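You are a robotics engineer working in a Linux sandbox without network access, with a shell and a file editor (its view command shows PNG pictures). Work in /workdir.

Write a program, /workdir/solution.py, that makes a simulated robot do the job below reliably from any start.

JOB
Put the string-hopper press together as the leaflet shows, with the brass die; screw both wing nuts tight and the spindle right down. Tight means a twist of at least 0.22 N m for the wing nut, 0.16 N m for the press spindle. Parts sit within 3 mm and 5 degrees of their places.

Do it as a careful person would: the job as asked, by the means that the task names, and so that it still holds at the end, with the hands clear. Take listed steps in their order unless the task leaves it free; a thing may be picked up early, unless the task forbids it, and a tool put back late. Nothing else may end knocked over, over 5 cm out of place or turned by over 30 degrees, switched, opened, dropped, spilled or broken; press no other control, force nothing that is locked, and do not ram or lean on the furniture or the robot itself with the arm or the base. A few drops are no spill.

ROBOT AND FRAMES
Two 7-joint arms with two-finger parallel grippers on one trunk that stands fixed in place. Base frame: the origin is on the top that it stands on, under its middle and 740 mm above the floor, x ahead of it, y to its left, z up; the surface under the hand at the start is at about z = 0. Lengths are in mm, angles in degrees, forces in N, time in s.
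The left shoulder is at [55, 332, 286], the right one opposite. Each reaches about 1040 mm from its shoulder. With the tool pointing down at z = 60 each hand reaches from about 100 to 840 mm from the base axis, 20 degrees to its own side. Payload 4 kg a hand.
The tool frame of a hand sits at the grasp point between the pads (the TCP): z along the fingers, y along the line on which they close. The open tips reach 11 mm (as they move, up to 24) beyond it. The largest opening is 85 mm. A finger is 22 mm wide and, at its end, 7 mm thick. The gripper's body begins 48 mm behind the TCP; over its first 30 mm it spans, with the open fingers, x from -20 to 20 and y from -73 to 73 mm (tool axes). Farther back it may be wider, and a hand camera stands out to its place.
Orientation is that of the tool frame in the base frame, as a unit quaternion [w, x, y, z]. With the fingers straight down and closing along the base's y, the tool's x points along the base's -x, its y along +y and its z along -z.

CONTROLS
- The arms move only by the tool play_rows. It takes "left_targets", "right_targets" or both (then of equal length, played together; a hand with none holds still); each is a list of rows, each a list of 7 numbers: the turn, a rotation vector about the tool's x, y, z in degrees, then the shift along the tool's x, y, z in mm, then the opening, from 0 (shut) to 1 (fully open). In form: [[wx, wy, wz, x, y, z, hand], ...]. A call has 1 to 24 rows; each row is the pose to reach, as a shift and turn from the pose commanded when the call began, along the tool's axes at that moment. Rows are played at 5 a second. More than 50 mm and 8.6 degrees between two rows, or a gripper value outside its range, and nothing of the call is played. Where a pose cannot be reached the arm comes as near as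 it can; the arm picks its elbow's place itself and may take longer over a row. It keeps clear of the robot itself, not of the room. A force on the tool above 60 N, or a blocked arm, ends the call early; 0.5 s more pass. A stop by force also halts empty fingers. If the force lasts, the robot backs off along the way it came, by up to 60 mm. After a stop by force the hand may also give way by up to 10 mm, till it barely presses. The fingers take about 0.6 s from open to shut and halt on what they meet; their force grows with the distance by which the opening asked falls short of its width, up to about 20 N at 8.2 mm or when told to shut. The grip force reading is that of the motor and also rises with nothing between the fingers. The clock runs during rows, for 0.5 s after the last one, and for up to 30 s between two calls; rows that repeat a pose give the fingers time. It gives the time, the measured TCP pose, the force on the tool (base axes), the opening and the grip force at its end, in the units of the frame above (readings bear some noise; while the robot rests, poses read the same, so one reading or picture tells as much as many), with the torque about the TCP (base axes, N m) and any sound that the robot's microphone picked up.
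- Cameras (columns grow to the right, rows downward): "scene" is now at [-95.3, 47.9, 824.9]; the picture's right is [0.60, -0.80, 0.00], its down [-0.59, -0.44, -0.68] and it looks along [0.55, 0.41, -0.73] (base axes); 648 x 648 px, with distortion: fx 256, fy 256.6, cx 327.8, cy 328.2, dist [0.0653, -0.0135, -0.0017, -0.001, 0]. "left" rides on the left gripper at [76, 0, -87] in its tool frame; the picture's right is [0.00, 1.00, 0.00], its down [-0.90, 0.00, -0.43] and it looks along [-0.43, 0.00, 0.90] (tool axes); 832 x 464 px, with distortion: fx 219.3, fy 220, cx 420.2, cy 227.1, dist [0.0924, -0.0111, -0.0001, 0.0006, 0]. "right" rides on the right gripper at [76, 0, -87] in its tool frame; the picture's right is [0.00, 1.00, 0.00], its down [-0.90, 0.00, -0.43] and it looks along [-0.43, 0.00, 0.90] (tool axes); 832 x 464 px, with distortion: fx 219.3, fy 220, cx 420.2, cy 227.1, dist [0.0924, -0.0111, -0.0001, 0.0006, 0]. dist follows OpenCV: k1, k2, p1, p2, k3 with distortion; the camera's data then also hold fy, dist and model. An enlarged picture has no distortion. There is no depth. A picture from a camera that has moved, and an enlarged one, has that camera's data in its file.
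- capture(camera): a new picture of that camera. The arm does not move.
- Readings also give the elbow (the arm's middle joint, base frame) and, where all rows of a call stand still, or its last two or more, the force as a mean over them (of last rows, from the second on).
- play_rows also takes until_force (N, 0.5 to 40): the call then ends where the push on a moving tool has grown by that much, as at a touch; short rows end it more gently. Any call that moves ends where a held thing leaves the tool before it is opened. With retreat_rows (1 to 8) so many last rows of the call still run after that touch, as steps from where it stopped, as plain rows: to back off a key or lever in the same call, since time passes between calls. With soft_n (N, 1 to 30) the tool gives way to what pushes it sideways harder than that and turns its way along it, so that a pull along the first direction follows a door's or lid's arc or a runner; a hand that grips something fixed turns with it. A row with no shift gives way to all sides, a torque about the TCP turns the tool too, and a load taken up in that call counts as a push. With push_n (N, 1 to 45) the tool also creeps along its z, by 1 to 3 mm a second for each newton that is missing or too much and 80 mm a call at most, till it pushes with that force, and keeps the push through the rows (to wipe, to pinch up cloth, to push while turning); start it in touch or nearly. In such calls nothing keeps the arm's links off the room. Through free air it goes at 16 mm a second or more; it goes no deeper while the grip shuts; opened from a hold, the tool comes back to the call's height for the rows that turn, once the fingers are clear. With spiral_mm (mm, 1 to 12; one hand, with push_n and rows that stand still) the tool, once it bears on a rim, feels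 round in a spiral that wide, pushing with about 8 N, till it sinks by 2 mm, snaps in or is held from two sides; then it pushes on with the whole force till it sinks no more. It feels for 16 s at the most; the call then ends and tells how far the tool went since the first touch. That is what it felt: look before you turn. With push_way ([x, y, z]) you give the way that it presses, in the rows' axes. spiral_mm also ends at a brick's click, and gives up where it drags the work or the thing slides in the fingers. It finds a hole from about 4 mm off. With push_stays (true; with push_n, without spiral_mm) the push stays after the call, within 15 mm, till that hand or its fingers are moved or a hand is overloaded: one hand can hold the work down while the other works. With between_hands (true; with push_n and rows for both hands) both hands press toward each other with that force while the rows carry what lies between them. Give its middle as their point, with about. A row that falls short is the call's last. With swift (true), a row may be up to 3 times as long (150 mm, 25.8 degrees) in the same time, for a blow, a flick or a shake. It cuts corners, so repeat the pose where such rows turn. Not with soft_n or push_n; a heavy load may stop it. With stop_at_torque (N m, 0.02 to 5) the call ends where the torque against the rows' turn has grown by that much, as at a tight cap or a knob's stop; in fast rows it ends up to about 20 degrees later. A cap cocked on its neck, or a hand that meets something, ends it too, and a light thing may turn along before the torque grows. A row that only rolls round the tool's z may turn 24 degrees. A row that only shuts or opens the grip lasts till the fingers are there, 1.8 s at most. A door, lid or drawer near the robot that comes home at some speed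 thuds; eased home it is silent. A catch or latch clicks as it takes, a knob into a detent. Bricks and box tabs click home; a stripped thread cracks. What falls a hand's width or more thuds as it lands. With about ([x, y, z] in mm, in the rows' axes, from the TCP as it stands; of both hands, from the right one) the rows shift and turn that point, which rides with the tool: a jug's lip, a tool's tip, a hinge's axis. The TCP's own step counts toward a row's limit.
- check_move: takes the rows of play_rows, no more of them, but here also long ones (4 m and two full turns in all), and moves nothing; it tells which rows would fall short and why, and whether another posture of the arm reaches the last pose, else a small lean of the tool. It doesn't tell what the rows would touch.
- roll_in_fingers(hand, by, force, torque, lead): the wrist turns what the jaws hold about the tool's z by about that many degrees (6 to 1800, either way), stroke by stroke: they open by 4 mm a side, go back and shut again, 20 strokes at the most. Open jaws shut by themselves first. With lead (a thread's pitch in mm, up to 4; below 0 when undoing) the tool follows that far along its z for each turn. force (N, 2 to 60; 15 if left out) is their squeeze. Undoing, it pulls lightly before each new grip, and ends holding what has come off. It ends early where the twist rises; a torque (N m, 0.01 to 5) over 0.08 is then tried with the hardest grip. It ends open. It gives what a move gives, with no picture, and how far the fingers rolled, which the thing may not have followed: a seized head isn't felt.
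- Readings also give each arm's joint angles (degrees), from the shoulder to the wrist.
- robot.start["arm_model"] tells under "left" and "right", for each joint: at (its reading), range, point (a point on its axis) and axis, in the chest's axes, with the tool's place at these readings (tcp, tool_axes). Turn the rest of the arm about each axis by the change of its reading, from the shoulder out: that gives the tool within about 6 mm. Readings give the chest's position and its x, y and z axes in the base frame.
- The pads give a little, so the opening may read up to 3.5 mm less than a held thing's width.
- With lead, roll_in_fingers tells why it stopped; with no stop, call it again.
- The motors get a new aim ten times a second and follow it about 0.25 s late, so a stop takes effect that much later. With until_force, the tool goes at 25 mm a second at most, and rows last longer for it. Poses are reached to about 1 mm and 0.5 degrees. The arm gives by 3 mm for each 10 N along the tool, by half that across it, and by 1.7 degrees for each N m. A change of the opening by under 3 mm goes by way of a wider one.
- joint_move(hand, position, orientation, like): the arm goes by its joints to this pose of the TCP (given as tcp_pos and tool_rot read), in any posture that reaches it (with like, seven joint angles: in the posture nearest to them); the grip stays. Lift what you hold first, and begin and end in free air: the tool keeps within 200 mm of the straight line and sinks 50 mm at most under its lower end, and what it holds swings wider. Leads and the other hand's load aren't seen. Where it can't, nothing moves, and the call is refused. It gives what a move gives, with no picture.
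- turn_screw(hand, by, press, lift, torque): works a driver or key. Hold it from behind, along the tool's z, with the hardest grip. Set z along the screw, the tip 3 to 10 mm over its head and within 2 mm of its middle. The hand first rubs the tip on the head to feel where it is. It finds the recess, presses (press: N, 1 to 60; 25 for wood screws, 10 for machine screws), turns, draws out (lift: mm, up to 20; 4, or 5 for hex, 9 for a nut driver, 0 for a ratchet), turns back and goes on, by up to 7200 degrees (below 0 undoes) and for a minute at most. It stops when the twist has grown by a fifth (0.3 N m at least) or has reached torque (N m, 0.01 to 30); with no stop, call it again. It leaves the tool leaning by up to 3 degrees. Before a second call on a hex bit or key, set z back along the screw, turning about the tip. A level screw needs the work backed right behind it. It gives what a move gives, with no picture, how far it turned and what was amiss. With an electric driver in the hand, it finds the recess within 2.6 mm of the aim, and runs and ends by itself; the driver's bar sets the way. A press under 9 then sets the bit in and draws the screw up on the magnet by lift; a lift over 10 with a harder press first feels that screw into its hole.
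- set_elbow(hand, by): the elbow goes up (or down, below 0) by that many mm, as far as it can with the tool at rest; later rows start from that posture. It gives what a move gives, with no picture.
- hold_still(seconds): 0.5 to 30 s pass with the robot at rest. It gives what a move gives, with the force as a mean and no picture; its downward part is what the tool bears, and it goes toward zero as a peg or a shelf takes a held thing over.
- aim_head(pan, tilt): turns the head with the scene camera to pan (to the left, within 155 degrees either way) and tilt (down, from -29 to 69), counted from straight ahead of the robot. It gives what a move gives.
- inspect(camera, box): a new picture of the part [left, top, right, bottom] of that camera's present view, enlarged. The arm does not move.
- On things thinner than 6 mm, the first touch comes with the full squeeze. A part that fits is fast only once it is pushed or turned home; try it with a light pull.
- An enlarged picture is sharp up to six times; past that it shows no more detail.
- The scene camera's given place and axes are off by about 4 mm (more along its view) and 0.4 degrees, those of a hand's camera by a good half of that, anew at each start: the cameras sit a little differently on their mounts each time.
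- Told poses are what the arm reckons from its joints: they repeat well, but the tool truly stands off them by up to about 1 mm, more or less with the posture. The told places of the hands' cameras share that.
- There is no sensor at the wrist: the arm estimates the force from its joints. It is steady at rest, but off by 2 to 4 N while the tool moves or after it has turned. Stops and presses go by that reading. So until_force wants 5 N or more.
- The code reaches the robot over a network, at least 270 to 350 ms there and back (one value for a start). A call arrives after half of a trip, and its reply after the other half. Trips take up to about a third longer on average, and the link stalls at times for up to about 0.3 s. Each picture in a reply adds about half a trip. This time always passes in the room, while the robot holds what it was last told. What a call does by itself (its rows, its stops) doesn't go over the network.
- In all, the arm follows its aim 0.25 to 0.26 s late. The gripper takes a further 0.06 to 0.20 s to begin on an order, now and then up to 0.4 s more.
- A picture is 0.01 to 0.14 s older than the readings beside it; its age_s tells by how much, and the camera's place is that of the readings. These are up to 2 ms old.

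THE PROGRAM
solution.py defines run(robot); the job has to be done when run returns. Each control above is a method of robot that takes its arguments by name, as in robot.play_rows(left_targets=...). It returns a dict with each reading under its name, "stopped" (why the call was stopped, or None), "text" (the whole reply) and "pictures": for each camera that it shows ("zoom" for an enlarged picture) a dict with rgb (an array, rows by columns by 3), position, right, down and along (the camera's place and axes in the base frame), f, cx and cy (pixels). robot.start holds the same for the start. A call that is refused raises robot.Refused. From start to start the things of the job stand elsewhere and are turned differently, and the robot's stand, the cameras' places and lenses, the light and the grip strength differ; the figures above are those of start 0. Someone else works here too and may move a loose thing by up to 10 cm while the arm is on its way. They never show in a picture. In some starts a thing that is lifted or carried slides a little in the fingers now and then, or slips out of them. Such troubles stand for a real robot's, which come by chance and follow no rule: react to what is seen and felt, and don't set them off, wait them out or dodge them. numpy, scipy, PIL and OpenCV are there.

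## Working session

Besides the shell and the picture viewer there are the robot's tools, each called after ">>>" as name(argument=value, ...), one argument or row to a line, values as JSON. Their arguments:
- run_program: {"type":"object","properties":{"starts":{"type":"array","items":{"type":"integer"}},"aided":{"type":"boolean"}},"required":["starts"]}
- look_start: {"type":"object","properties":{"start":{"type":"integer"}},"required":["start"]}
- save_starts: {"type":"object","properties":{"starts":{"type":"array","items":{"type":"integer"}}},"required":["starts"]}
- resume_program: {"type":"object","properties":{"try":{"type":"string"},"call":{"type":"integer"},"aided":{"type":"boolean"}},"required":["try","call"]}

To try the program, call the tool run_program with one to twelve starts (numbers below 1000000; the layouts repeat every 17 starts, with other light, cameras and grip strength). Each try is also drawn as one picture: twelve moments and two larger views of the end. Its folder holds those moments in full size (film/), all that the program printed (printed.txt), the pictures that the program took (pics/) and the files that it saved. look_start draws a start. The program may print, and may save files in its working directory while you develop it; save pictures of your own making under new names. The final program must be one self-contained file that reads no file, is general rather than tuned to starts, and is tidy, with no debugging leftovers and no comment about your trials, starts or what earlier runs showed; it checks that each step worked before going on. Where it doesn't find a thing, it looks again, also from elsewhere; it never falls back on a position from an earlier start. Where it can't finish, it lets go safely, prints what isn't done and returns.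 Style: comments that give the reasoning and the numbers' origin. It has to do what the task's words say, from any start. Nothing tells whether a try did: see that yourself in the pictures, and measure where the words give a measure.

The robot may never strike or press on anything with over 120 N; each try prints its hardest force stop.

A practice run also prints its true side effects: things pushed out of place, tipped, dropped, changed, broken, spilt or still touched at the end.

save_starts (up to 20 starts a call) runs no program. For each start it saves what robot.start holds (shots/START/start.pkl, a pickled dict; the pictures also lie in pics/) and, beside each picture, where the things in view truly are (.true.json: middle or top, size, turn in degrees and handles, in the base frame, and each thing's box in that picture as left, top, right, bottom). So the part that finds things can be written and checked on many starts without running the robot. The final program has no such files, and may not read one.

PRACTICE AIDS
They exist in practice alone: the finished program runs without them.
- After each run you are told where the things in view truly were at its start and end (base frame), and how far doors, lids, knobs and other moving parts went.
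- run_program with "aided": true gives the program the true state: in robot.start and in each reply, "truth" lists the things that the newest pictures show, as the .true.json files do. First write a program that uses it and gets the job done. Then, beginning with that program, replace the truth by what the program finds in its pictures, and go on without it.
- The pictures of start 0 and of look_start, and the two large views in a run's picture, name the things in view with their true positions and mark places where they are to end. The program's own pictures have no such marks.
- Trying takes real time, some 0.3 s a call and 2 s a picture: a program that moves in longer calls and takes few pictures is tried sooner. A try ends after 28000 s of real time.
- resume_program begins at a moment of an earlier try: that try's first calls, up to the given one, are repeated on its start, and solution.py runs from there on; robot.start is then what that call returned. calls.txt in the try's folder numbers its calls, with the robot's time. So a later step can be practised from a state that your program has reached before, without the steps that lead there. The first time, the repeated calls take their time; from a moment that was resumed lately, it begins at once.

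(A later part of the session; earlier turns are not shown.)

```bash
cd /workdir; cat src/k_job.py | sed -n 1,620p
```

```text
# ---------------------------------------------------------------------------------------------
# The job.
# ---------------------------------------------------------------------------------------------

SAFE_HEIGHT = 360.0  # of the TCP: as high as the hands start, and well above the leaflets
PARK_HEIGHT = 420.0
TOUCH = 6.0  # N; the force reading is off by up to 4
# N m. The torque reading drifts by up to 0.3 as the wrist turns, so less can't be felt, and that
# much comes on top of the 0.22 that the job asks. From about 1 on, the whole press would turn.
SNUG, TIGHT = 0.4, 0.6
SEEN_TOO_HIGH = 4.5  # pictures tell a height within 3 mm; a part caught on a rim is 6 or more up


def stand_in_scene(robot):
    """Roughly where the head's camera sees the stand."""
    picture = robot.start["pictures"]["scene"]
    for pan in (45, -45, 0, 90, -90, None):
        poses, scores = guesses(STAND, np.eye(4), View(picture, told_camera(picture)), (0, 0), 1000)
        if len(scores) and scores[0] > 0.44:  # its pictures on the leaflet get up to 0.4
            return poses[0]
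        if pan is not None:
            robot.aim_head(pan=pan, tilt=50)
            picture = robot.capture(camera="scene")["pictures"]["scene"]
    raise Trouble("the stand is nowhere to be seen")


class Job:
    def __init__(self, robot, things):
        self.robot, self.things, self.stand = robot, things, things[0]
        self.stand.pose = stand_in_scene(robot)
        self.arms = sorted((Arm(robot, side) for side in ("left", "right")),
                           key=lambda arm: length(arm.shoulder - place_of(self.stand.pose)))
        self.cameras = {arm: HandCamera(arm) for arm in self.arms}
        self.room = Room(things, [arm.shoulder for arm in self.arms])
        self.planner = Planner(self.arms, self.room)
        self.arm = self.arms[0]  # one arm works at a time, if it can the one nearer to the stand
        self.held = self.grasp = self.picked_at = None

    @property
    def camera(self):
        return self.cameras[self.arm]

    def park(self, arm):
        """The far arm is out of the way straight ahead; the near one has to turn to its outer side."""
        aside = 80 * np.sign(arm.shoulder[1]) if arm is self.arms[0] else 0
        arm.cross_over(arm.over(arm.shoulder + apply(turn(z=aside), X), PARK_HEIGHT))
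        arm.parked = True

    def change_to(self, arm):
        if arm is not self.arm:
            self.fly(self.arm.over(place_of(self.arm.pose), SAFE_HEIGHT))
            self.park(self.arm)
            self.arm, arm.parked = arm, False
            for pose in self.viewpoints(self.stand, 150, SAFE_HEIGHT, 180):
                arm.cross_over(pose)
                self.camera.measure_mount()
                if self.camera.measured:
                    break

    # Looking.

    def viewpoints(self, thing, radius, height, first=45):
        middle = place_of(thing.pose)
        angles = heading(middle - self.arm.shoulder) + first + np.arange(0, 360, 90)
        return [self.arm.over(middle + apply(turn(z=angle), radius * X), height) for angle in angles]

    def survey(self):
        """Gets the other arm out of the way and looks at the table from all round the stand."""
        self.park(self.arms[1])
        for pose in self.viewpoints(self.stand, 230, SAFE_HEIGHT):
            self.arm.cross_over(pose)
            self.camera.measure_mount()
            views = []
            for aside in (shift(y=50), shift(-50), shift()):
                self.arm.go([pose @ aside], leeway=60)
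                self.arm.settle()
                views.append(self.camera.wide())
            self.room.cloud = np.vstack([self.room.cloud, edge_points(views[2], views[:2])])
            for thing in self.things:
                if not thing.found:
                    self.scan(thing, views[2])
        self.room.sift_cloud()
        if self.room.is_low_round(self.arm.shoulder):
            self.arm.flattest = FLAT_ARM

    def recognise(self, thing, point, expected=()):
        """Whether an enlarged picture shows the thing near the point, in one of the expected
        poses or at rest; if so, its pose is noted."""
        shape, others = self.room.shape_and_others(thing)
        view = self.camera.close_up(point, length(shape.points - coloured_middle(shape)).max() + 15)

        def at_rest(kind, rest):
            rest_of_them = [other for other in others if kind is shape or other[0] is not kind]
            return [fit for fit in sightings(kind, rest, view, point, rest_of_them) if fit.seen > 0.6]

        fits = [credited(fit, 1.3) for pose in expected
                if (fit := fitted(shape, pose, view, [1.5, 1.5, 2, 1, 1, 5], others)).seen > 0.2]
        if thing.found:
            fits.append(credited(fitted(shape, thing.pose, view, [1, 1, 0.7, 0.7, 0.7, 1.5], others), 1.8, 0.1))
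        rivals = [fit.match - 0.1 for kind in LOOK_ALIKES.get(shape, ()) for fit in at_rest(kind, np.eye(4))]
        near_plate = thing is not self.stand and length((point - place_of(self.stand.pose))[:2]) < 130
        for level, rest in itertools.product((0, PLATE_TOP) if near_plate else (0,), thing.rests):
            fits += [credited(fit, 1.35 if rest is thing.rests[0] else 1.15)
                     for fit in at_rest(shape, shift(z=level) @ rest) if fit.match > max(rivals, default=0)]
        twins = [apply(pose, shape.middle) for other, pose in others if other is shape]
        fits = [fit for fit in fits if all(length(apply(fit.pose, shape.middle) - twin) > 15 for twin in twins)]
        if not fits:
            return False
        best = max(fits, key=lambda fit: fit.proof)
        for _ in range(2):
            if abs(best.match - thing.least_match) < 0.15 or best.pose[2, 2] < -0.9:
                leaning = leaning_sightings(shape, best.pose, thing.rests[0], view, others)
                best = max([best, *(credited(fit, 1.1) for fit in leaning)], key=lambda fit: fit.proof)
        if best.match < thing.least_match or best.proof < 1.2 * shape.radius:
            return False
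        self.room.place(thing, best.pose)
        return True

    def scan(self, thing, view):
        """Whether one of the likeliest patches of colour in the view turns out to be the thing."""
        middle, (shape, others) = place_of(self.stand.pose), self.room.shape_and_others(thing)
        rests = thing.rests[:1 if thing.pose is None else 2]
        poses, scores = map(np.concatenate, zip(
            *(guesses(shape, rest, view, middle, 500, others) for rest in rests)))
        poses = poses[np.argsort(-scores)[:np.sum(scores > 0.3)]]
        points = (apply(poses[i], coloured_middle(shape)) for i in distinct(shape, poses, shape.radius))
        points = (point for point in points if not self.room.screens(view.eye, point, min(shape.radius, 40)))
        return any(self.recognise(thing, point) for point in itertools.islice(points, 3 if thing.pose is None else 5))

    def look_at(self, thing):
        """Whether the thing is about where it is taken to be, or has dropped from there into place."""
        self.arm.settle()
        poses, seat = [thing.pose], self.stand.pose @ thing.seat
        if thing is not self.stand and length((place_of(thing.pose) - place_of(seat))[:2]) < 25:
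            poses += [seat @ shift(z=height) @ turned for height in sorted({0, thing.loose})
                      for turned in HEADINGS[:12 if thing.pitch else 1]]
        thing.found = self.recognise(thing, apply(poses[-1], coloured_middle(thing.shape)), poses)
        return thing.found

    def search(self, thing):
        """Looks for a thing from here, from round its last place, from round the stand, and then
        with the other hand's camera."""
        for arm in sorted(self.arms, key=lambda arm: arm is not self.arm)[:1 if self.held else 2]:
            self.change_to(arm)
            near = [] if thing.pose is None else [None, *self.viewpoints(thing, 130, 250 + thing.pose[2, 3] / 2, 180)]
            for pose in (*near, *self.viewpoints(self.stand, 280, 300, 0),
                         *self.viewpoints(self.stand, 200, SAFE_HEIGHT)):
                with suppress(NoWay):
                    if pose is not None:
                        self.fly(pose)
                        self.arm.grip(0 if self.held else FULLY_OPEN)
                    if (near and self.look_at(thing)) or self.scan(thing, self.camera.wide()):
                        return
        raise Lost(f"the {thing.name} is nowhere to be seen")

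    def measure_stand(self, point, radius):
        """Puts the stand's pose right, most exactly at this point of it, by a look at so many mm
        round that point."""
        shape, others = self.room.shape_and_others(self.stand)
        if self.held:
            others.append((self.held.shape, self.arm.pose @ inverse(self.grasp.pose)))
        middle = apply(self.stand.pose, point)
        # It stands upright, but seems to lean by as much as the camera's told axes are off.
        fit = refitted(shape, self.stand.pose, self.camera.close_up(middle, radius),
                       [0.8, 0.8, 0.5, 0.3, 0.3, 0.4], [4, 4, 0.5, 0.3, 0.3, 3], others, shift(*middle))
        if fit.match < self.stand.least_match:
            self.stand.found = False
            raise Trouble("the stand is not where it was")
        self.room.place(self.stand, shift(*apply(fit.pose, point)) @ turn(z=heading(fit.pose[:, 0]))
                        @ shift(*-point))

    def measure_grasp(self):
        """Finds how the held part sits between the fingers, where it may have slid and swung."""
        shape, pose = self.held.shape, self.arm.pose @ inverse(self.grasp.pose)
        view = self.camera.close_up(apply(pose, shape.points), 5)
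        pads = self.arm.pose @ shift(z=tips_ahead(self.grasp.width) - 7)
        fit = refitted(shape, pose, view, [0.4, 0.3, 0.4, 0.7, 1, 0.7], [3, 0.5, 3, 2, 10, 2], frame=pads)
        if fit.match < self.held.least_match - 0.1 and fit.seen > 0.4:
            raise Trouble("it has shifted in the fingers")
        self.grasp = self.grasp._replace(pose=inverse(fit.pose) @ self.arm.pose)

    def height_on_press(self, part):
        """How far above its seat the part is seen to stand; infinite if it is beside it or askew."""
        pose = inverse(self.stand.pose @ part.seat) @ part.pose
        slack = 15 if part.turned else 5  # mm and degrees; what is on its thread can only seem off
        in_line = max(length(apply(pose, part.shape.middle)[:2]), angle_between(pose[:3, 2], Z), -pose[2, 3]) < slack
        return pose[2, 3] if in_line else np.inf

    # Handling.

    def fly(self, goal):
        """Takes the hand through the air to the goal."""
        self.arm.raise_elbow()
        for way in self.planner.ways(self.arm, goal, self.held, self.grasp):
            if self.arm.can_follow(way):
                return self.arm.travel(way, mm=30 if self.held else 40)
        raise NoWay("the arm finds no way there")

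    def fly_before(self, pose, stop):
        """Flies to a stop before a planned pose, which is not planned again if there is no way."""
        try:
            self.fly(stop)
        except NoWay:
            self.arm.refused.append(pose)
            raise

    def pick(self, part, grasp, pose):
        self.fly_before(pose, pose @ shift(z=-HOVER))
        for back, how in ((NEAR, {"mm": 20}), (0, {"mm": 5, "until_force": 2 * TOUCH})):
            same = self.look_at(part) and [new for new in part.pose @ part.symmetries @ grasp.pose
                                           if within(new, pose, 8, 7.6)]
            if not same:
                raise Trouble("it is not where it was")
            pose = same[0]
            self.arm.go([pose @ shift(z=-back - NEAR), pose @ shift(z=-back)],
                        opening=self.planner.opening(part, pose, grasp.width), **how)
        self.arm.grip(0)
        self.held, self.grasp = part, grasp._replace(pose=inverse(part.pose) @ self.arm.pose)
        part.found, self.picked_at = False, pose
        if grasp.cost == MAKESHIFT and self.arm.width > 3.5:
            self.grasp = self.grasp._replace(width=self.arm.width)
        if not self.still_holding():
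            self.let_go()
            raise Trouble("the fingers did not close on it")

    def still_holding(self):
        return abs(self.arm.width - self.grasp.width) < 3

    def let_go(self):
        part, self.held = self.held, None
        part.pose = self.arm.pose @ inverse(self.grasp.pose)
        self.arm.grip(self.planner.opening(part, self.arm.pose, max(self.grasp.width, self.arm.width)))
        self.arm.go([self.arm.pose @ shift(z=-NEAR)], mm=15)

    def lower(self, pose):
        """Goes down toward the pose until the held part touches."""
        stopped = self.arm.move([pose], mm=2.5, until_force=TOUCH)
        if not self.still_holding():
            raise Trouble(stopped or "it slipped out")

    def put(self, part):
        """Takes the held part to the press, or to the table if this grasp doesn't get it there."""
        move = self.planner.next_move(part, (self.arm, self.grasp))
        if move.to_press:
            self.insert(part, inverse(self.stand.pose) @ move.goal @ inverse(self.grasp.pose))
        else:
            self.set_down(move.goal)

    def set_down(self, pose):
        self.fly_before(pose, shift(z=20) @ pose)
        self.lower(shift(z=-6) @ pose)
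        self.let_go()

    def insert(self, part, goal):
        """Leads the held part to the goal, a pose in the stand's frame."""
        end = goal[2, 3] - part.seat[2, 3]

        def tool_at(height):
            return self.stand.pose @ shift(z=height - end) @ goal @ self.grasp.pose

        def held_up():
            return self.arm.pose[2, 3] > tool_at(end + 3)[2, 3]

        # The part and its place are seen from the same pose, so that errors of the camera cancel.
        self.fly_before(tool_at(end), tool_at(part.entry + 25))
        self.arm.settle()
        self.measure_grasp()
        self.measure_stand(apply(part.seat, part.entry * Z), part.shape.radius + 25)
        self.arm.go_exactly(tool_at(part.entry + 4))
        self.lower(tool_at(end if end > part.loose + 1 else end - 4))
        if held_up() and part.shape is not NUT:  # a nut hardly sinks onto its stud
            self.arm.feel_down()
        if held_up():
            raise Trouble("it met something on its way in")
        if part.shape is NUT:
            self.start_thread(part)
        self.let_go()

    # Screwing.

    def stroke(self, part, grasp, angle, torque=SNUG, degrees=8):
        """Turns the part in the fingers clockwise and follows its thread down. Returns how far,
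        and whether the torque was reached."""
        start = self.arm.aim
        axis = place_of(start @ inverse(grasp.pose))
        poses = [turned_about(axis, shift(z=-part.pitch * a / 360) @ turn(z=-a), start)
                 for a in np.linspace(0, angle, 2 + int(angle / degrees))[1:]]
        stopped = self.arm.move(poses, degrees=degrees, stop_at_torque=torque)
        if stopped and "torque" not in stopped:
            raise Trouble(stopped)
        return (heading(start[:, 0]) - heading(self.arm.pose[:, 0]) + 90) % 360 - 90, bool(stopped)

    def start_thread(self, nut):
        """Gives the held nut half a turn and tries with a light pull whether it has caught."""
        turned, _ = self.stroke(nut, self.grasp, 180)
        if not self.arm.move([shift(z=6) @ self.arm.aim], mm=1, until_force=TOUCH):
            raise Trouble("its thread did not catch")
        nut.turned = turned

    def screw_down(self, part):
        """Turns a part that stands on its thread, half a turn to each new grip, until it is tight."""
        grasp, opening, clear = part.grasps[0], 54.0, shift(z=24)  # free of wings and of the handle

        def reckoned_height():
            return max(0, part.loose - part.pitch * part.turned / 360)

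        def seen_height():
            self.arm.settle()
            self.measure_stand(apply(part.seat, part.entry * Z), 70)
            return self.height_on_press(part) if self.look_at(part) else np.inf

        def tool_at(angle):
            return self.planner.stroke_start(self.arm, part, reckoned_height()) @ turn(z=-angle) @ grasp.pose

        at, snug = 180, False
        self.change_to(self.planner.screwing_arm(part))
        self.fly(shift(z=NEAR) @ tool_at(at))
        self.arm.grip(opening)
        if seen_height() > part.loose + SEEN_TOO_HIGH:
            raise Trouble("it does not stand on its thread")
        angle = heading(tool_at(0)[:, 0]) - heading(part.pose[:, 0])
        for _ in range(50):  # it takes about 13 full strokes
            back = 45 if snug else 12
            angle = (angle + back) % 180 - back  # the part is the same after half a turn
            self.arm.go([*(clear @ tool_at(a) for a in np.linspace(at, angle, 3)), tool_at(angle)],
                        mm=15, degrees=12)
            self.arm.grip(0)
            if self.arm.width < grasp.width - 3:
                raise Trouble("the fingers did not close on it")
            # The fresh grip after a stroke that ended snug tries, slowly, for the full torque.
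            turned, stopped = (self.stroke(part, grasp, 50, TIGHT, 3) if snug
                               else self.stroke(part, grasp, max(180 - angle, 30)))
            at = angle = angle + turned
            part.turned += turned
            self.arm.grip(opening)
            if snug and stopped:
                break
            snug = stopped
        else:
            raise Lost(f"the {part.name} does not get tight")
        self.arm.go([shift(z=NEAR) @ self.arm.pose], mm=15)
        part.pose = self.stand.pose @ part.seat
        if reckoned_height() > 2 and seen_height() > 2.5:
            raise Trouble("it is stuck before it is down")

    # The whole.

    def mount(self, part):
        """Does, again and again, what is next for the part as things stand, until it is in place."""
        misses = 0
        for _ in range(16):
            try:
                for thing in (self.stand, part):
                    if not thing.found and thing is not self.held:
                        self.search(thing)
                if not self.held and self.height_on_press(part) < part.loose + SEEN_TOO_HIGH:
                    if part.pitch:
                        self.screw_down(part)
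                    part.mounted, part.seat = True, inverse(self.stand.pose) @ part.pose
                    return
                if not self.held:
                    move = self.planner.next_move(part)
                    if move.arm.parked:
                        self.change_to(move.arm)
                        continue
                    self.pick(part, move.grasp, move.start)
                    misses = 0
                if misses < 3:
                    self.put(part)
                else:
                    self.set_down(self.picked_at)
            except Trouble as trouble:
                print(f"{part.name}: {trouble}; trying again")
                misses, part.found = misses + 1, False
                self.recover()
        raise Lost(f"the {part.name} would not go into its place")

    def recover(self):
        """Takes note of a part that has fallen, and gets the hand off whatever it has met."""
        self.arm.settle()
        if self.held and not self.still_holding():
            x, y, _ = place_of(self.arm.pose)
            self.held.pose, self.held = shift(x, y) @ self.held.rests[0], None
        if not self.held and self.arm.opening == 0:
            self.arm.grip(self.arm.width + FINGER_PLAY)
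        self.arm.move([shift(z=15) @ self.arm.pose if self.held else self.arm.pose @ shift(z=-30)], mm=10)

    def finish(self):
        """Leaves nothing in the hand, and the hand clear of everything."""
        if self.held:
            self.set_down(self.picked_at)
        self.fly(self.arm.over(place_of(self.arm.pose), SAFE_HEIGHT))


def run(robot):
    things, job = things_in_order(), None
    try:
        job = Job(robot, things)
        job.survey()
        for part in things[1:]:
            job.mount(part)
    except (Trouble, Lost, robot.Refused) as reason:
        print(f"Stopped: {reason}")
    try:
        if job:
            job.finish()
    except (Trouble, robot.Refused) as reason:
        print(f"The hand could not be taken clear: {reason}")
    undone = [part.name for part in things[1:] if not part.mounted]
    print("Not done: " + ", ".join(undone) if undone else "The press is put together and tight.")
```

```bash
cd /workdir; cat src/f_arm.py src/g_camera.py src/h_things.py
```

```text
# ---------------------------------------------------------------------------------------------
# One arm: what it can reach, and its moves.
# ---------------------------------------------------------------------------------------------

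UPPER_ARM, FOREARM, WRIST_TO_TCP = 420.8, 314.3, 310.0  # from the joints in the arm model
# How far the upper arm may lean and still clear a leaflet's top: beside its column, farther off.
STEEP_ARM, FLAT_ARM = 60.0, 85.0
FULLY_OPEN = 85.0
ROWS_A_CALL = 24


class Trouble(Exception):
    """A step did not go as it should; the text says how."""


class NoWay(Trouble):
    """The arm does not get there, and has stayed in free air."""


class Lost(Exception):
    """The job can't be finished; the text says why."""


def stepped(start, poses, mm, degrees):
    """The way from start through the poses, cut into steps no longer than mm and degrees."""
    steps = []
    for a, b in zip([start, *poses], poses):
        way, rotation = place_of(inverse(a) @ b), turn_of(inverse(a) @ b)
        count = max(1, int(np.ceil(max(length(way) / mm, length(rotation) / degrees) - 0.02)))
        steps += [a @ shift(*way * share) @ turn(*rotation * share)
                  for share in np.arange(1, count + 1) / count]
    return steps


def as_rows(start, poses, opening):
    rows = [np.zeros(7)]
    for move in inverse(start) @ np.array(poses):
        rotation = turn_of(move)
        if length(rotation - rows[-1][:3]) > 180:  # past half a turn, go on round the same way
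            rotation -= 360 * unit(rotation)
        rows.append(np.hstack([rotation, place_of(move), np.clip(opening / FULLY_OPEN, 0, 1)]))
    return np.array(rows[1:]).tolist()


class Arm:
    def __init__(self, robot, side):
        self.robot, self.side = robot, side
        joints = np.array(robot.start["arm_model"][side]["point"]) + robot.start["chest position"]
        self.shoulder = np.array([*joints[0, :2], joints[1, 2]])
        self.note(robot.start)
        self.aim = self.pose  # rows count from the commanded pose, off which a grip may pull the tool
        self.opening, self.flattest, self.parked, self.refused = FULLY_OPEN, STEEP_ARM, False, []

    def note(self, reply):
        def reading(name):
            return np.array(reply[f"{self.side}_{name}"], float)

        self.pose = shift(*reading("tcp_pos"))
        self.pose[:3, :3] = Rotation.from_quat(np.roll(reading("tool_rot"), -1)).as_matrix()
        self.width, self.elbow = float(reading("width")), reading("elbow")
        self.joints = reading("joint angles")
        self.joints[::2] *= 1 if self.side == "left" else -1  # the right arm counts these backwards

    def postures(self, poses):
        """For each pose, with the elbow straight up: the arm's heading, the bends of shoulder and
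        elbow, and the wrist's roll, bend and roll."""
        wrist = place_of(poses) - WRIST_TO_TCP * poses[..., :3, 2] - self.shoulder
        span, bearing = length(wrist), np.arctan2(wrist[..., 1], wrist[..., 0])
        elbow = np.arccos(np.clip((span ** 2 - UPPER_ARM ** 2 - FOREARM ** 2)
                                  / (2 * UPPER_ARM * FOREARM), -1, 1))
        shoulder = np.arccos(wrist[..., 2] / span) - np.arctan2(
            FOREARM * np.sin(elbow), UPPER_ARM + FOREARM * np.cos(elbow))
        out = np.stack([np.cos(bearing), np.sin(bearing), 0 * bearing], -1)
        slope = (shoulder + elbow)[..., None]
        forearm = np.stack([out * np.cos(slope) - Z * np.sin(slope), np.cross(Z, out),
                            out * np.sin(slope) + Z * np.cos(slope)], -2)
        m = forearm @ poses[..., :3, :3]
        bent = np.where(m[..., 0, 2] < -0.5 * np.abs(m[..., 1, 2]), -1, 1)  # rather than roll > 115
        return np.degrees(np.stack([
            bearing, shoulder, elbow, np.arctan2(bent * m[..., 1, 2], bent * m[..., 0, 2]),
            bent * np.arccos(np.clip(m[..., 2, 2], -1, 1)),
            np.arctan2(-bent * m[..., 2, 1], bent * m[..., 2, 0])], -1))

    def pose_in(self, posture):
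        bearing, shoulder, elbow, roll, bend, tool_roll = posture
        return (shift(*self.shoulder) @ turn(z=bearing) @ turn(y=shoulder) @ shift(z=UPPER_ARM)
                @ turn(y=elbow) @ shift(z=FOREARM) @ turn(z=roll) @ turn(y=bend)
                @ turn(z=tool_roll + 180) @ shift(z=WRIST_TO_TCP))

    def strain(self, poses):
        """0 for a pose that comes easy, a few units near a joint's end, infinite out of reach."""
        angles = self.postures(poses)
        # Some degrees inside the joints' ranges. The last roll gets all the way round, since the
        # arm swings its elbow aside when that joint nears its end.
        spare = np.minimum(angles - [-150, -60, 14, -160, -60, -185],
                           [150, self.flattest, 142, 160, 112, 185] - angles)
        near_ends = np.sum(np.clip(1 - spare / [20, 20, 10, 30, 15, 150], 0, 1) ** 2, -1)
        straight_wrist = np.clip(1 - angles[..., 4] / 25, 0, 1)  # where its two rolls race
        return np.where(spare.min(-1) < 0, np.inf, near_ends + 2 * straight_wrist)

    def over(self, point, height):
        """An easy upright pose, as nearly over the point as the arm gets at that height."""
        out = np.asarray(point)[:2] - self.shoulder[:2]
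        return (shift(*self.shoulder[:2], height) @ turn(z=np.clip(heading(out), -90, 90))
                @ shift(np.clip(length(out), 260, 560)) @ turn(x=180))

    def between(self, start, goal):
        """Poses from start to goal with each joint turning evenly, so that none meets its end."""
        a, b = self.postures(np.array([start, goal]))
        if abs(a[5]) > 120:
            a[5] = self.joints[6] + wrapped(a[5] - self.joints[6])
        poses = np.array([self.pose_in(a + (b - a) * share) for share in np.linspace(0, 1, 9)])
        moves = inverse(poses[:-1]) @ poses[1:]
        count = int(8 * max(length(place_of(moves)).max() / 30, length(turn_of(moves)).max() / 7.5))
        return np.array([self.pose_in(a + (b - a) * s) for s in np.linspace(0, 1, count + 2)])

    def can_follow(self, poses):
        """Asks the robot whether it would get through these poses from where it is."""
        some = [poses[int(i)] for i in np.linspace(0, len(poses) - 1, min(len(poses), ROWS_A_CALL))]
        rows = as_rows(self.aim, some, self.opening)
        return "fall short" not in self.robot.check_move(**{self.side + "_targets": rows})["text"]

    def refuses(self, pose):
        """Whether the robot has said, now or before, that this arm can't come down to the pose.
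        It is not asked about a parked arm, in whose way the other may just be."""
        if any(within(known, pose, 10, 5) for known in self.refused):
            return True
        above = shift(z=max(0, 150 - pose[2, 3])) @ pose
        if self.parked or self.can_follow([*self.between(self.pose, above), pose]):
            return False
        self.refused.append(pose)
        return True

    def move(self, poses, mm=40.0, degrees=8.0, opening=None, **stops):
        """Goes through the poses at so many mm and degrees a row; returns why it stopped, if so."""
        self.opening = self.opening if opening is None else opening
        steps = stepped(self.aim, poses, mm, degrees)
        for some in np.array_split(steps, -(-len(steps) // ROWS_A_CALL)):
            rows = as_rows(self.aim, some, self.opening)
            reply = self.robot.play_rows(**{self.side + "_targets": rows}, **stops)
            self.note(reply)
            self.aim = self.pose if reply["stopped"] else some[-1]
            if reply["stopped"]:
                return reply["stopped"]
        return None

    def go(self, poses, leeway=4, **how):
        """A move in free air that has to get to its end, within so many mm and degrees."""
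        stopped = self.move(poses, **how)
        self.aim = self.pose
        if stopped or not within(poses[-1], self.pose, leeway, leeway):
            raise Trouble(stopped or "the arm fell short of its pose")

    def travel(self, poses, mm):
        """A long move, in stages after each of which the elbow is seen to."""
        steps = stepped(self.aim, poses, mm, 8)
        for stage in np.array_split(steps, -(-len(steps) // 8)):
            start, shoulder = self.pose, self.joints[1]
            self.go(stage, mm=mm)
            self.raise_elbow()
            if self.joints[1] > max(shoulder, self.flattest) + 2:
                self.go([*stage[::-1], start], mm=mm)
                raise NoWay("the elbow would come too low")

    def cross_over(self, goal):
        """Goes from one pose above everything to another, and opens the hand fully."""
        self.go(self.between(self.pose, goal), leeway=60, opening=FULLY_OPEN)
        self.raise_elbow()
        self.settle()

    def raise_elbow(self):
        """The elbow drifts aside as the tool turns, where it costs reach and comes near the room."""
        top = self.shoulder[2] + UPPER_ARM * np.cos(np.radians(self.postures(self.pose)[1]))
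        if top - self.elbow[2] > 15:
            self.note(self.robot.set_elbow(hand=self.side, by=float(top - self.elbow[2])))

    def grip(self, opening):
        self.move([self.aim], opening=opening)  # such a row lasts till the fingers are there

    def settle(self):
        self.note(self.robot.hold_still(seconds=0.5))

    def feel_down(self):
        """Presses the held part down lightly and feels round with it for its opening."""
        self.move([self.aim] * 2, push_n=8, spiral_mm=6, push_way=(-self.aim[2, :3]).tolist())

    def go_exactly(self, pose):
        """The joints stick by up to a millimetre; a move by what is missing takes most of it up."""
        for _ in range(3):
            self.go([pose, pose, pose], mm=15)
            if length((place_of(pose) - place_of(self.pose))[:2]) < 0.35:
                break


class HandCamera:
    """The camera on an arm. Its told place on the gripper is some mm off, so it is measured
    first against the pads, which have to be fully open for that."""

    def __init__(self, arm):
        self.arm, self.robot = arm, arm.robot
        picture = self.robot.start["pictures"][arm.side]
        self.lens, self.distortion = lens_of(picture), np.array(picture.get("dist", [0.0] * 5), float)
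        self.size = np.array(picture["rgb"].shape[1::-1])
        self.told_mount = self.mount = inverse(arm.pose) @ told_camera(picture)
        self.measured = False

    def measure_mount(self):
        if not self.measured:
            view = View(self.enlarged(apply(self.arm.pose, OPEN_PADS.points)), self.mount)
            pads = max((fitted(OPEN_PADS, shift(*5 * way), view, [3, 3, 4, 0.2, 0.2, 0.2])
                        for way in (0 * Z, *ALL_WAYS[:6])), key=lambda fit: fit.match)
            if pads.match > 0.6:
                self.mount, self.measured = inverse(pads.pose) @ self.mount, True

    def enlarged(self, points):
        seen = apply(inverse(self.arm.pose @ self.mount), points)
        slopes = np.clip(seen / np.maximum(seen[:, 2:], 1), [-1.8, -1.1, 1], [1.8, 1.1, 1])
        pixels = cv2.projectPoints(slopes, np.zeros(3), np.zeros(3), self.lens, self.distortion)[0]
        low = np.clip(pixels.min((0, 1)) - 8, 0, self.size - 40)
        high = np.clip(pixels.max((0, 1)) + 8, low + 40, self.size)
        box = [int(edge) for edge in (*low, *high)]
        return self.robot.inspect(camera=self.arm.side, box=box)["pictures"]["zoom"]

    def view_of(self, picture):
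        # The picture tells its axes more finely than the arm's reading does.
        tool = told_camera(picture) @ inverse(self.told_mount)
        tool[:3, 3] = place_of(self.arm.pose)
        return View(picture, tool @ self.mount, apply(tool, corners_of(hand_boxes(self.arm.width)[:10])))

    def wide(self):
        return self.view_of(self.robot.capture(camera=self.arm.side)["pictures"][self.arm.side])

    def close_up(self, points, margin):
        """An enlarged view of the points and of so many mm round them."""
        around = np.reshape(points, (-1, 1, 3)) + margin * ALL_WAYS[:20]
        return self.view_of(self.enlarged(np.vstack(around)))


# ---------------------------------------------------------------------------------------------
# The things of the job: how each can lie, how it can be held and where it goes.
# ---------------------------------------------------------------------------------------------

Grasp = namedtuple("Grasp", "pose width cost")  # the tool's pose in the frame of the part
FINGER_PLAY = 14.0  # how much wider than a part the fingers are as they come and go
HEADINGS = np.array([turn(z=angle) for angle in range(0, 360, 15)])
LOOK_ALIKES = {DIE: [BARREL], BARREL: [DIE]}  # from above, both are brass rings
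MAKESHIFT = 8.0  # the cost of a grasp in which a part may turn any way as the fingers close


def crossings(points, boxes, direction, margins=0.0):
    """Where the line through each point enters and leaves each box grown by the margin."""
    direction = np.where(np.abs(direction) < 1e-6, 1e-6, direction)
    middle = (boxes.mean(1) - points[:, None]) / direction
    half = (np.ptp(boxes, axis=1) / 2 + np.reshape(margins, (-1, 1, 1))) / np.abs(direction)
    return (middle - half).max(2), (middle + half).min(2)


def grasps_from(shape, frame, width, cost=0.0):
    """Grasps that close along the frame's y and reach down its z as far as its origin, with the
    tool leaning by any angle at which the hand stays off the shape; the straight one first."""
    for lean in sorted(range(-90, 91, 15), key=abs):
        # The frame's z crosses the pads 7 mm behind their tips, toward their lower corner.
        pose = (turn(y=lean) @ turn(x=180)
                @ shift(-np.clip(lean / 6, -5, 5), 0, 7 - tips_ahead(width)))
        pose = frame @ shift(z=-apply(pose, corners_of(hand_boxes(width)[0]))[:, 2].min()) @ pose
        points = apply(inverse(pose), shape.points)
        enter, leave = crossings(points, hand_boxes(width + 1), Z)
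        if not np.any((enter < leave) & (leave > -1) & (enter < 20)):
            yield Grasp(pose, width, cost)
            if not np.allclose(frame[:2, 2:], 0):  # else the part's symmetry gives this one
                yield Grasp(pose @ turn(z=180), width, cost)


def resting(shape, orientation):
    """The pose in which the shape, turned like this, touches the table under the origin."""
    x, y, _ = apply(orientation, shape.middle)
    return shift(-x, -y, -shape.foot(orientation)) @ orientation


def pinch_of_lying(shape, orientation, point, cost):
    """The pinch, for grasps_from, that reaches down to the table at a point of the lying shape."""
    rest = resting(shape, orientation)
    points, x = apply(rest, shape.points), apply(rest, point)[0]
    across = points[np.abs(points[:, 0] - x) < 11, 1]
    return inverse(rest) @ shift(x, (across.min() + across.max()) / 2), np.ptp(across), cost


def makeshift_grasps(part):
    """Grasps from all sides of a part as it lies, good only for getting it out of a corner."""
    shape = part.shape
    ends = spread_out(shape.points, int(shape.radius / 16))[:3].reshape(-1, 3)
    pinches = [pinch_of_lying(shape, turned @ part.pose, point, MAKESHIFT)
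               for point in (shape.middle, *(0.6 * ends + 0.4 * shape.middle)) for turned in HEADINGS]
    widest = max(44, min(width for _, width, _ in pinches) + 8)
    return [grasp for pinch in pinches if pinch[1] < widest for grasp in grasps_from(shape, *pinch)]


class Thing:
    """rests: the ways it can lie, the usual one first; it may be set down in the first `steady`
    of them. pinches: frames and widths for grasps_from. seat: its place in the stand's frame.
    Counted up from there, entry is the height at which it meets the press, guided that from which
    on it may be let go, and loose that at which it stays until it is screwed on by its pitch.
    least_match: from which match of its edges on a sighting is believed."""

    def __init__(self, shape, rests, pinches=(), seat=np.eye(4), entry=0.0, guided=0.0, loose=0.0,
                 pitch=0.0, steady=None, least_match=0.55):
        self.shape, self.name, self.least_match = shape, shape.name, least_match
        self.rests = [resting(shape, orientation) for orientation in rests]
        self.steady_rests = self.rests[:steady]
        self.grasps = [grasp for pinch in pinches for grasp in grasps_from(shape, *pinch)]
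        self.symmetries = np.array([turn(z=angle) for angle in range(0, 360, shape.period or 15)])
        self.seat, self.entry, self.guided, self.loose, self.pitch = seat, entry, guided, loose, pitch
        self.pose = None  # where it is taken to be
        self.found = False  # whether a picture has confirmed that
        self.turned = 0.0  # how far it has been screwed on
        self.mounted = False


def things_in_order():
    """The stand, then the parts in the order of the leaflet."""
    upright, sideways, upside_down = np.eye(4), turn(y=90), turn(y=180)
    # A fallen nut lies on its body, mostly with one wing down, or on the tops of both wings.
    fallen_nut = [*(turn(x=90) @ turn(z=roll) for roll in (22, 0, -22)), turn(x=121)]
    # The first pinch of each part ends just above what the part goes into; those off its middle
    # or on a slim spot cost extra. Steel on the grey table shows fainter edges than the rest.
    return [
        Thing(STAND, [upright], least_match=0.42),
        Thing(DIE, [upright, sideways, upside_down],
              [(shift(z=7), 58), (shift(z=14) @ upside_down, 58)], shift(z=66), entry=6),
        Thing(BARREL, [upright, sideways],
              [(shift(z=28), 51), (shift(z=28) @ upside_down, 51)], shift(z=69), entry=13),
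        Thing(PISTON, [upright, turn(y=100), upside_down],
              [(shift(z=58), 24), (shift(z=24), 24), (shift(z=15) @ upside_down, 44)],
              shift(z=69), entry=56, steady=2),
        Thing(BRIDGE, [upright, sideways, turn(x=90), upside_down],
              [(shift(z=2), 26), (shift(z=14) @ upside_down, 26),
               (shift(16, 0, 2), 26, 3), (shift(z=17.5) @ turn(z=90), 25, 5),
               *((shift(26, 0, 8) @ turn(x=side) @ shift(z=-8), 16, 3) for side in (90, -90))],
              BRIDGE_SEAT, entry=25),
        *(Thing(NUT, [upright, *fallen_nut, upside_down],
                [*((shift(z=1.5) @ turn(z=askew), 19, abs(askew) / 24) for askew in (0, 24, -24)),
                 (shift(z=12) @ turn(z=90), 41.5, 3),
                 *(pinch_of_lying(NUT, turn(z=90) @ way, 19 * Z, 4) for way in fallen_nut)],
                side @ shift(STUD, 0, 185), entry=9, guided=7.5, loose=7.5, pitch=1.25, steady=5)
          for side in BOTH_SIDES),
        Thing(SPINDLE, [turn(x=lean) for lean in (95.6, 75, 60, 45, 30, 0)],
              [(shift(z=75), 18), (shift(z=14) @ turn(z=90), 13.4),
               *((shift(end, 0, 81) @ turn(x=90) @ shift(z=-7), 18, 3) for end in (21, -21))],
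              shift(z=143), entry=48, guided=36, loose=11, pitch=1.75, steady=1, least_match=0.42)]
```

```bash
cd /workdir; cat src/i_room.py src/j_plan.py
```

```text
# ---------------------------------------------------------------------------------------------
# The room: what is in the way.
# ---------------------------------------------------------------------------------------------


def edge_points(view, others):
    """Where the view's edges are in space, from their shift in views taken a little aside."""
    grey, *other_greys = (each.tones().mean(2) for each in (view, *others))
    slopes = (np.int16(125 * cv2.Sobel(grey, -1, *order)) for order in ((1, 0), (0, 1)))
    edges = cv2.Canny(*slopes, 800 * FAINT_EDGE, 1400 * FAINT_EDGE, L2gradient=True)
    pixels = np.float32(np.argwhere(edges & view.usable)[:, ::-1])
    pixels = pixels[view.rays(pixels)[:, 2] < -0.45]
    rays = view.rays(pixels) / -view.rays(pixels)[:, 2:]
    patch = np.float32([*itertools.product((-2, 0, 2), repeat=2), *itertools.product((-1, 1), repeat=2)])

    def pattern(image, middles):
        values = sampled(image, np.float32(middles) + patch[:, None])
        return values - values.mean(0)

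    mine = pattern(grey, pixels)
    nearness = np.linspace(1 / 3000, 1 / 140, 100)  # under a pixel from one depth to the next
    misfit, in_sight = np.zeros((2, len(nearness), len(pixels)), np.float32)
    for other, other_grey in zip(others, other_greys):
        for k, near in enumerate(nearness):
            there = other.pixels(view.eye + rays / near)
            theirs, shown = pattern(other_grey, there), sampled(other.usable, there) == 255
            difference = np.sum((mine - theirs) ** 2, 0) / np.sum(mine ** 2 + theirs ** 2, 0)
            misfit[k] += np.where(shown, difference, 0.1) / len(others)
            in_sight[k] += shown
    best, each = misfit[1:-1].argmin(0) + 1, np.arange(len(pixels))
    before, least, after = (misfit[best + step, each] for step in (-1, 0, 1))
    rival = np.where(np.abs(np.arange(len(nearness))[:, None] - best) > 3, misfit, 9).min(0)
    sure = (in_sight[best, each] == len(others)) & (least < 0.1) & (rival > 2 * least + 0.02)
    best = best + 0.5 * (before - after) / np.maximum(before + after - 2 * least, 1e-6)
    return (view.eye + rays / np.interp(best, range(len(nearness)), nearness)[:, None])[sure]


def in_crowd(points, crowd, count, mm):
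    """Whether each point has so many of the crowd that near; false matches come alone."""
    return KDTree(crowd).query(points, count)[0][:, -1] < mm


def lift_needed(pose, boxes, obstacles, margin=0.0, may_pass_under=False):
    """By how much boxes at this pose would have to rise to be clear above the table and the
    obstacles: rows of x, y, z, a margin of their own, and how far they reach down."""
    corners = np.vstack(apply(pose, corners_of(boxes)))
    low, high = corners.min(0), corners.max(0) + [0, 0, np.inf]
    beyond = np.maximum(low - obstacles[:, :3], obstacles[:, :3] - high).max(1)
    near = obstacles[beyond < obstacles[:, 3] + margin]
    enter, leave = crossings(apply(inverse(pose), near[:, :3]), boxes, pose[2, :3], near[:, 3] + margin)
    met = (enter < leave) & ((leave > -near[:, 4:]) | (not may_pass_under))
    return np.max(-enter[met], initial=max(0.0, margin - 1.5 - low[2]))


def as_obstacles(points, margin, depth=0.0):
    return np.column_stack([points, *np.broadcast_arrays(margin, depth, points[:, 0])[:2]])


def hand_room(width):
    """The hand's boxes, with some air round all but the pads."""
    boxes = hand_boxes(width)
    boxes[2:] += [[-2.5], [2.5]]
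    return boxes


class Room:
    """The things of the job by their shapes, all else by points on it."""

    def __init__(self, things, shoulders):
        self.things, self.shoulders = things, np.array(shoulders)
        self.cloud = np.zeros((0, 3))  # all points that were seen
        self.clutter = np.zeros((0, 3))  # those that stand for things to keep clear of
        self.table = None  # the borders of a piece of the plane that surely is table
        # The arms stand on columns, which no hand gets over.
        self.columns = as_obstacles(np.vstack(self.shoulders[:, None] + along_circle(52, 200, 8)[:, :3]), 0, 500)

    def screens(self, eye, point, radius):
        """Whether what the eye sees toward a thing at the point is really much nearer, as are the
        leaflet's small drawings of the parts. False matches put up to 30 points in the way."""
        ray = point - eye
        share = (self.cloud - eye) @ ray / (ray @ ray)
        aside = length(self.cloud - eye - share[:, None] * ray)
        return np.sum((aside < 0.7 * radius * share) & (share < 0.7)) > 50

    def sift_cloud(self):
        points = self.cloud[self.cloud[:, 2] > 12]  # lower ones may be print or shadows on the table
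        points = points[length(points[:, None, :2] - self.shoulders[:, :2]).min(1) > 75]
        points = points[in_crowd(points, points, 6, 10)]
        points = points[in_crowd(points, points, 16, 40) | (points[:, 2] < 70)]  # what is high is big
        points = points[np.argsort(-points[:, 2])]  # of each patch of 5 mm, the highest is kept
        self.clutter = points[np.unique(points[:, :2] // 5, axis=0, return_index=True)[1]]
        near = self.clutter[length(self.clutter - place_of(self.things[0].pose)) < 500]
        on_table = [self.columns[:, :3], near[in_crowd(near, near, 20, 20)]]
        for thing in self.things:
            if thing.found:
                self.place(thing, thing.pose)
                on_table.append(apply(thing.pose, thing.shape.points))
        self.table = ConvexHull(np.vstack(on_table)[:, :2]).equations

    def is_low_round(self, shoulder):
        tall = self.clutter[self.clutter[:, 2] > 210]
        return np.sum(length(tall - shoulder) < 250) < 10

    def place(self, thing, pose):
        """Notes where a thing is. Its shape takes the place of the points on it and of strays."""
        thing.pose, thing.found = pose, True
        gaps = thing.shape.distance(apply(inverse(pose), self.clutter))
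        self.clutter = self.clutter[(gaps > 14) & ((gaps > 60) | in_crowd(self.clutter, self.clutter[gaps > 14], 10, 20))]
        for part in self.things:
            if part.mounted:
                part.pose = self.things[0].pose @ part.seat

    def shape_and_others(self, thing):
        """What to look for, and the shapes and poses of what may cover it."""
        bridged = thing.shape is STAND and any(p.mounted and p.shape is BRIDGE for p in self.things)
        others = [(other.shape, other.pose) for other in self.things if other.found and other is not thing
                  and not (bridged and other.shape is BRIDGE)]
        return STAND_AND_BRIDGE if bridged else thing.shape, others

    def obstacles(self, but):
        # High points are on sheets that show few of them, and are given a wider berth.
        rows = [as_obstacles(self.clutter, 3 + self.clutter[:, 2] / 15, self.clutter[:, 2])]
        for thing in self.things:
            if thing.pose is not None and thing is not but:
                margin = 0.3 if thing.mounted or thing.shape is STAND else 2.0
                rows.append(as_obstacles(apply(thing.pose, thing.shape.points), margin))
        return np.vstack(rows)

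    def free_spots(self, thing, shoulder):
        """A few places on the table that are roomy and handy for that shoulder's arm."""
        line = np.arange(-360, 361, 20)
        spots = np.stack(np.meshgrid(line, line), -1).reshape(-1, 2) + self.things[0].pose[:2, 3]
        spots = spots[np.abs(length(spots - shoulder[:2]) - 450) < 160]  # for an upright tool
        inside = -(spots @ self.table[:, :2].T + self.table[:, 2]).max(1)
        taken = KDTree(np.vstack([self.obstacles(thing), self.columns])[:, :2])
        free = np.minimum(taken.query(spots)[0], 2 * inside) - min(thing.shape.radius, 45)
        worth = np.minimum(free, 60) - length(spots - thing.pose[:2, 3]) / 10
        poses = np.reshape([shift(*spots[i]) for i in np.argsort(-worth) if free[i] > 5], (-1, 4, 4))
        return poses[list(itertools.islice(distinct(thing.shape, poses, 90), 4))]


# ---------------------------------------------------------------------------------------------
# Planning: which arm, which grasp, which way through the air.
# ---------------------------------------------------------------------------------------------

HOVER, NEAR = 100.0, 45.0  # how far back from a grasp the hand stops to look
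REGRASP = 5.0  # the cost of setting a part down to take it anew
CLOSE_SHAVE = 10.0  # that of a grasp that leaves no air round the hand, and half of the fingers' play

Move = namedtuple("Move", "arm grasp start goal to_press")  # start and goal: poses of the tool


def effort(arm, poses):
    """About 1 for a tool that leans by 30 degrees; infinite for a pose out of reach."""
    lean = np.degrees(np.arccos(np.clip(-poses[..., 2, 2], -1, 1)))
    one_finger_lower = np.abs(poses[..., 2, 1])
    return (np.maximum(arm.strain(poses), arm.strain(poses @ shift(z=-HOVER))) + arm.parked
            + np.where(lean < 95, lean / 40 + (lean / 60) ** 2, np.inf) + 4 * one_finger_lower)


def crampedness(pose, width, obstacles):
    """0 for a grasp with room to spare; infinite if the hand can't get there or away."""
    pose = shift(z=1.5) @ pose  # the pads may end that near above what the part stands on

    def blocked(play, margin):
        fingers, rest = np.split(hand_room(width + play), [4])
        beside = max(margin, 0)  # the fingers get their margin at their sides only
        return any(lift_needed(shift(z=up) @ pose @ shift(z=-back), boxes, obstacles, air, back < HOVER)
                   for back in (0, 15, 30, 50, 75, HOVER)
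                   for boxes, up, air in ((fingers, 2 * beside, beside), (rest, 0, margin)))

    if blocked(0, 0) or blocked(FINGER_PLAY, 0):
        return np.inf if blocked(FINGER_PLAY / 2, -2) else CLOSE_SHAVE
    return next((cost for margin, cost in ((8, 0), (5, 0.6), (2, 1.2)) if not blocked(FINGER_PLAY, margin)), 2)


def easiest_chain(costs):
    """The cheapest way from the first station to the last, as pairs of hold and station, and its
    cost. costs: for each hold, those of taking or leaving the part at each station."""
    from_hold = costs[:, -1]
    for _ in range(3):
        from_station = REGRASP + (costs + from_hold[:, None]).min(0)
        from_station[[0, -1]] = np.inf, 0
        from_hold = (costs + from_station).min(1)
    chain, station = [], 0
    while not chain or 0 < from_station[station] < np.inf:
        hold = (costs[:, station] + from_hold).argmin()
        chain += [(hold, station), (hold, station := (costs[hold] + from_station).argmin())]
    return chain, (costs[:, 0] + from_hold).min()


class Planner:
    def __init__(self, arms, room):
        self.arms, self.room, self.stand = arms, room, room.things[0]

    def stroke_start(self, arm, part, height):
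        """A screw's pose from which half a turn keeps the wrist in the middle of its range."""
        axis = place_of(self.stand.pose @ part.seat)
        return shift(*axis + height * Z) @ turn(z=heading(axis - arm.shoulder) + 90)

    def screwing_arm(self, part):
        return min(self.arms, key=lambda arm: effort(
            arm, self.stroke_start(arm, part, 0) @ part.grasps[0].pose) + arm.parked)

    def obstacles(self, part):
        return np.vstack([self.room.obstacles(part), self.room.columns])

    def opening(self, part, pose, width):
        """How wide the fingers may be as they come to a grasp or leave it."""
        tight = crampedness(pose, width, self.obstacles(part)) >= CLOSE_SHAVE
        return width + (FINGER_PLAY / 2 if tight else FINGER_PLAY)

    def stations(self, part, obstacles):
        """Where the part is, where it could be set down, and its place on the press; each with
        all the poses that come to the same."""
        spots = [spot for arm in self.arms for spot in self.room.free_spots(part, arm.shoulder)]
        ways = [pose @ np.array(BOTH_SIDES) for rest in part.steady_rests for pose in HEADINGS @ rest]
        if not part.shape.period:
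            ways[:len(HEADINGS)] = [part.rests[0] @ part.symmetries]
        taken, outline = KDTree(obstacles[:, :2]), spread_out(part.shape.points, 60)
        on_table = [spot @ way for spot in spots for way in ways
                    if taken.query(apply(spot @ way[0], outline)[:, :2])[0].min() > 10]
        on_press = [self.stand.pose @ part.seat @ shift(z=height) @ (HEADINGS if part.pitch else part.symmetries)
                    for height in sorted({part.loose, part.guided})]
        return [part.pose @ part.symmetries, *on_table, np.vstack(on_press)]

    def next_move(self, part, held=None, more_grasps=()):
        """The first of the moves that take the part onto the press most easily. There are several
        if it has to be set down and taken anew. held: the arm and the grasp that have it now."""
        holds = [held] * bool(held) + list(itertools.product(self.arms, [*part.grasps, *more_grasps]))
        obstacles = self.obstacles(part)
        stations = self.stations(part, obstacles)
        poses, ends = np.vstack(stations), np.cumsum([0, *map(len, stations)])
        costs = np.array([self.rough_costs(part, *hold, poses, ends[-2]) for hold in holds])
        tested = np.zeros(costs.shape, int)
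        if held:
            costs[:, :ends[1]], costs[0, 0], tested[0, 0] = np.inf, 0, 2
        # The slow tests, for room and then by asking the robot, are made only on what is in the lead.
        while True:
            chain, total = easiest_chain(np.minimum.reduceat(costs, ends[:-1], axis=1))
            if total == np.inf and not held and not more_grasps:
                return self.next_move(part, more_grasps=makeshift_grasps(part))
            if total == np.inf:
                raise Trouble("the hands find no way to move it")
            links = [(hold, ends[k] + costs[hold, ends[k]:ends[k + 1]].argmin()) for hold, k in chain]
            link = min(links[-1:] + links, key=tested.__getitem__)
            arm, grasp = holds[link[0]]
            tool = poses[link[1]] @ grasp.pose
            if tested[link] == 2:
                arm, grasp = holds[links[0][0]]
                return Move(arm, grasp, *(poses[i] @ grasp.pose for _, i in links[:2]),
                            links[1][1] >= ends[-2])
            if tested[link] == 0:
                costs[link] += crampedness(tool, grasp.width, obstacles)
            elif arm.refuses(tool):
                costs[link] = np.inf
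            tested[link] += 1

    @staticmethod
    def rough_costs(part, arm, grasp, poses, first_on_press):
        tools = poses @ grasp.pose
        lowest = (tools[:, 2, :3] @ np.vstack(corners_of(hand_room(grasp.width))).T).min(1)
        costs = np.where(lowest + tools[:, 2, 3] < -3, np.inf, effort(arm, tools) + grasp.cost / 2)
        on_press = slice(first_on_press, None)
        if grasp.cost == MAKESHIFT:  # it is set down as nearly as can be the way that it lay
            level = poses[:, 2, :3] @ part.pose[2, :3]
            costs[level < level[len(part.symmetries):first_on_press].max(initial=0) - 0.01] = np.inf
            costs[1:len(part.symmetries)] = costs[on_press] = np.inf
        elif part.shape is NUT:
            # A nut gets half a turn before it is let go, so the tool has to be on its axis and
            # the wrist wound back.
            wound_back = np.abs(arm.postures(tools[on_press])[:, 5] + 90) < 8
            on_axis = any(within(pose, grasp.pose, 5, 12) for pose in HEADINGS @ part.grasps[0].pose)
            costs[on_press] += np.where(wound_back & on_axis, 0, np.inf)
        else:
            # A part that is let go early has to slide in by itself; a finger under it would tip it.
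            early = poses[on_press, 2, 3] > poses[first_on_press, 2, 3] + 1
            costs[on_press] += np.where(early, 1.5 if abs(grasp.pose[2, 1]) < 0.5 else np.inf, 0)
        return costs

    def ways(self, arm, goal, held, grasp):
        """Lists of poses that lead up, across and down to the goal, the lowest and straightest
        first. What is held is carried low, in case it slips."""
        obstacles, bodies = self.room.obstacles(held), [(np.eye(4), hand_room(arm.width))]
        if held:
            bodies.append((inverse(grasp.pose), held.shape.box))

        def lift(pose, margin, floor=0):
            return max(max(lift_needed(pose @ frame, boxes, obstacles, margin),
                           floor - apply(pose @ frame, corners_of(boxes))[..., 2].min())
                       for frame, boxes in bodies)

        # Lower than the press's ring, the hand may have to back out from under something first.
        backs = [shift(z=4) @ arm.pose @ shift(z=-back) for back in np.linspace(0, HOVER, 6)]
        start = next((pose for pose in backs if arm.pose[2, 3] < 90 and lift(pose, -2) <= 0), arm.pose)
        straight = arm.between(start, goal)
        detours = [shift(*150 * way[:3, 0]) @ straight[len(straight) // 2] for way in HEADINGS[::4]]
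        for floor, via in itertools.product((35 if held else 100, 160, 280), (None, *detours)):
            poses = np.vstack([straight] if via is None else [arm.between(start, via), arm.between(via, goal)])
            out = poses[:, :2, 3] - arm.shoulder[:2]
            # This far from its column, the hand may turn freely even with the bridge in it.
            poses[:, :2, 3] += unit(out) * np.maximum(180 - length(out), 0)[:, None]
            poses[:, 2, 3] = min(start[2, 3], goal[2, 3])
            lifts = np.array([lift(pose, 18, floor) for pose in poses])
            rising, falling = np.maximum.accumulate(lifts), np.maximum.accumulate(lifts[::-1])[::-1]
            # Each height is reached a step early and kept a step longer, so that no corner is cut.
            poses[:, 2, 3] += np.minimum([*rising[1:], rising[-1]], [falling[0], *falling[:-1]])
            yield [start, *poses, goal]
```

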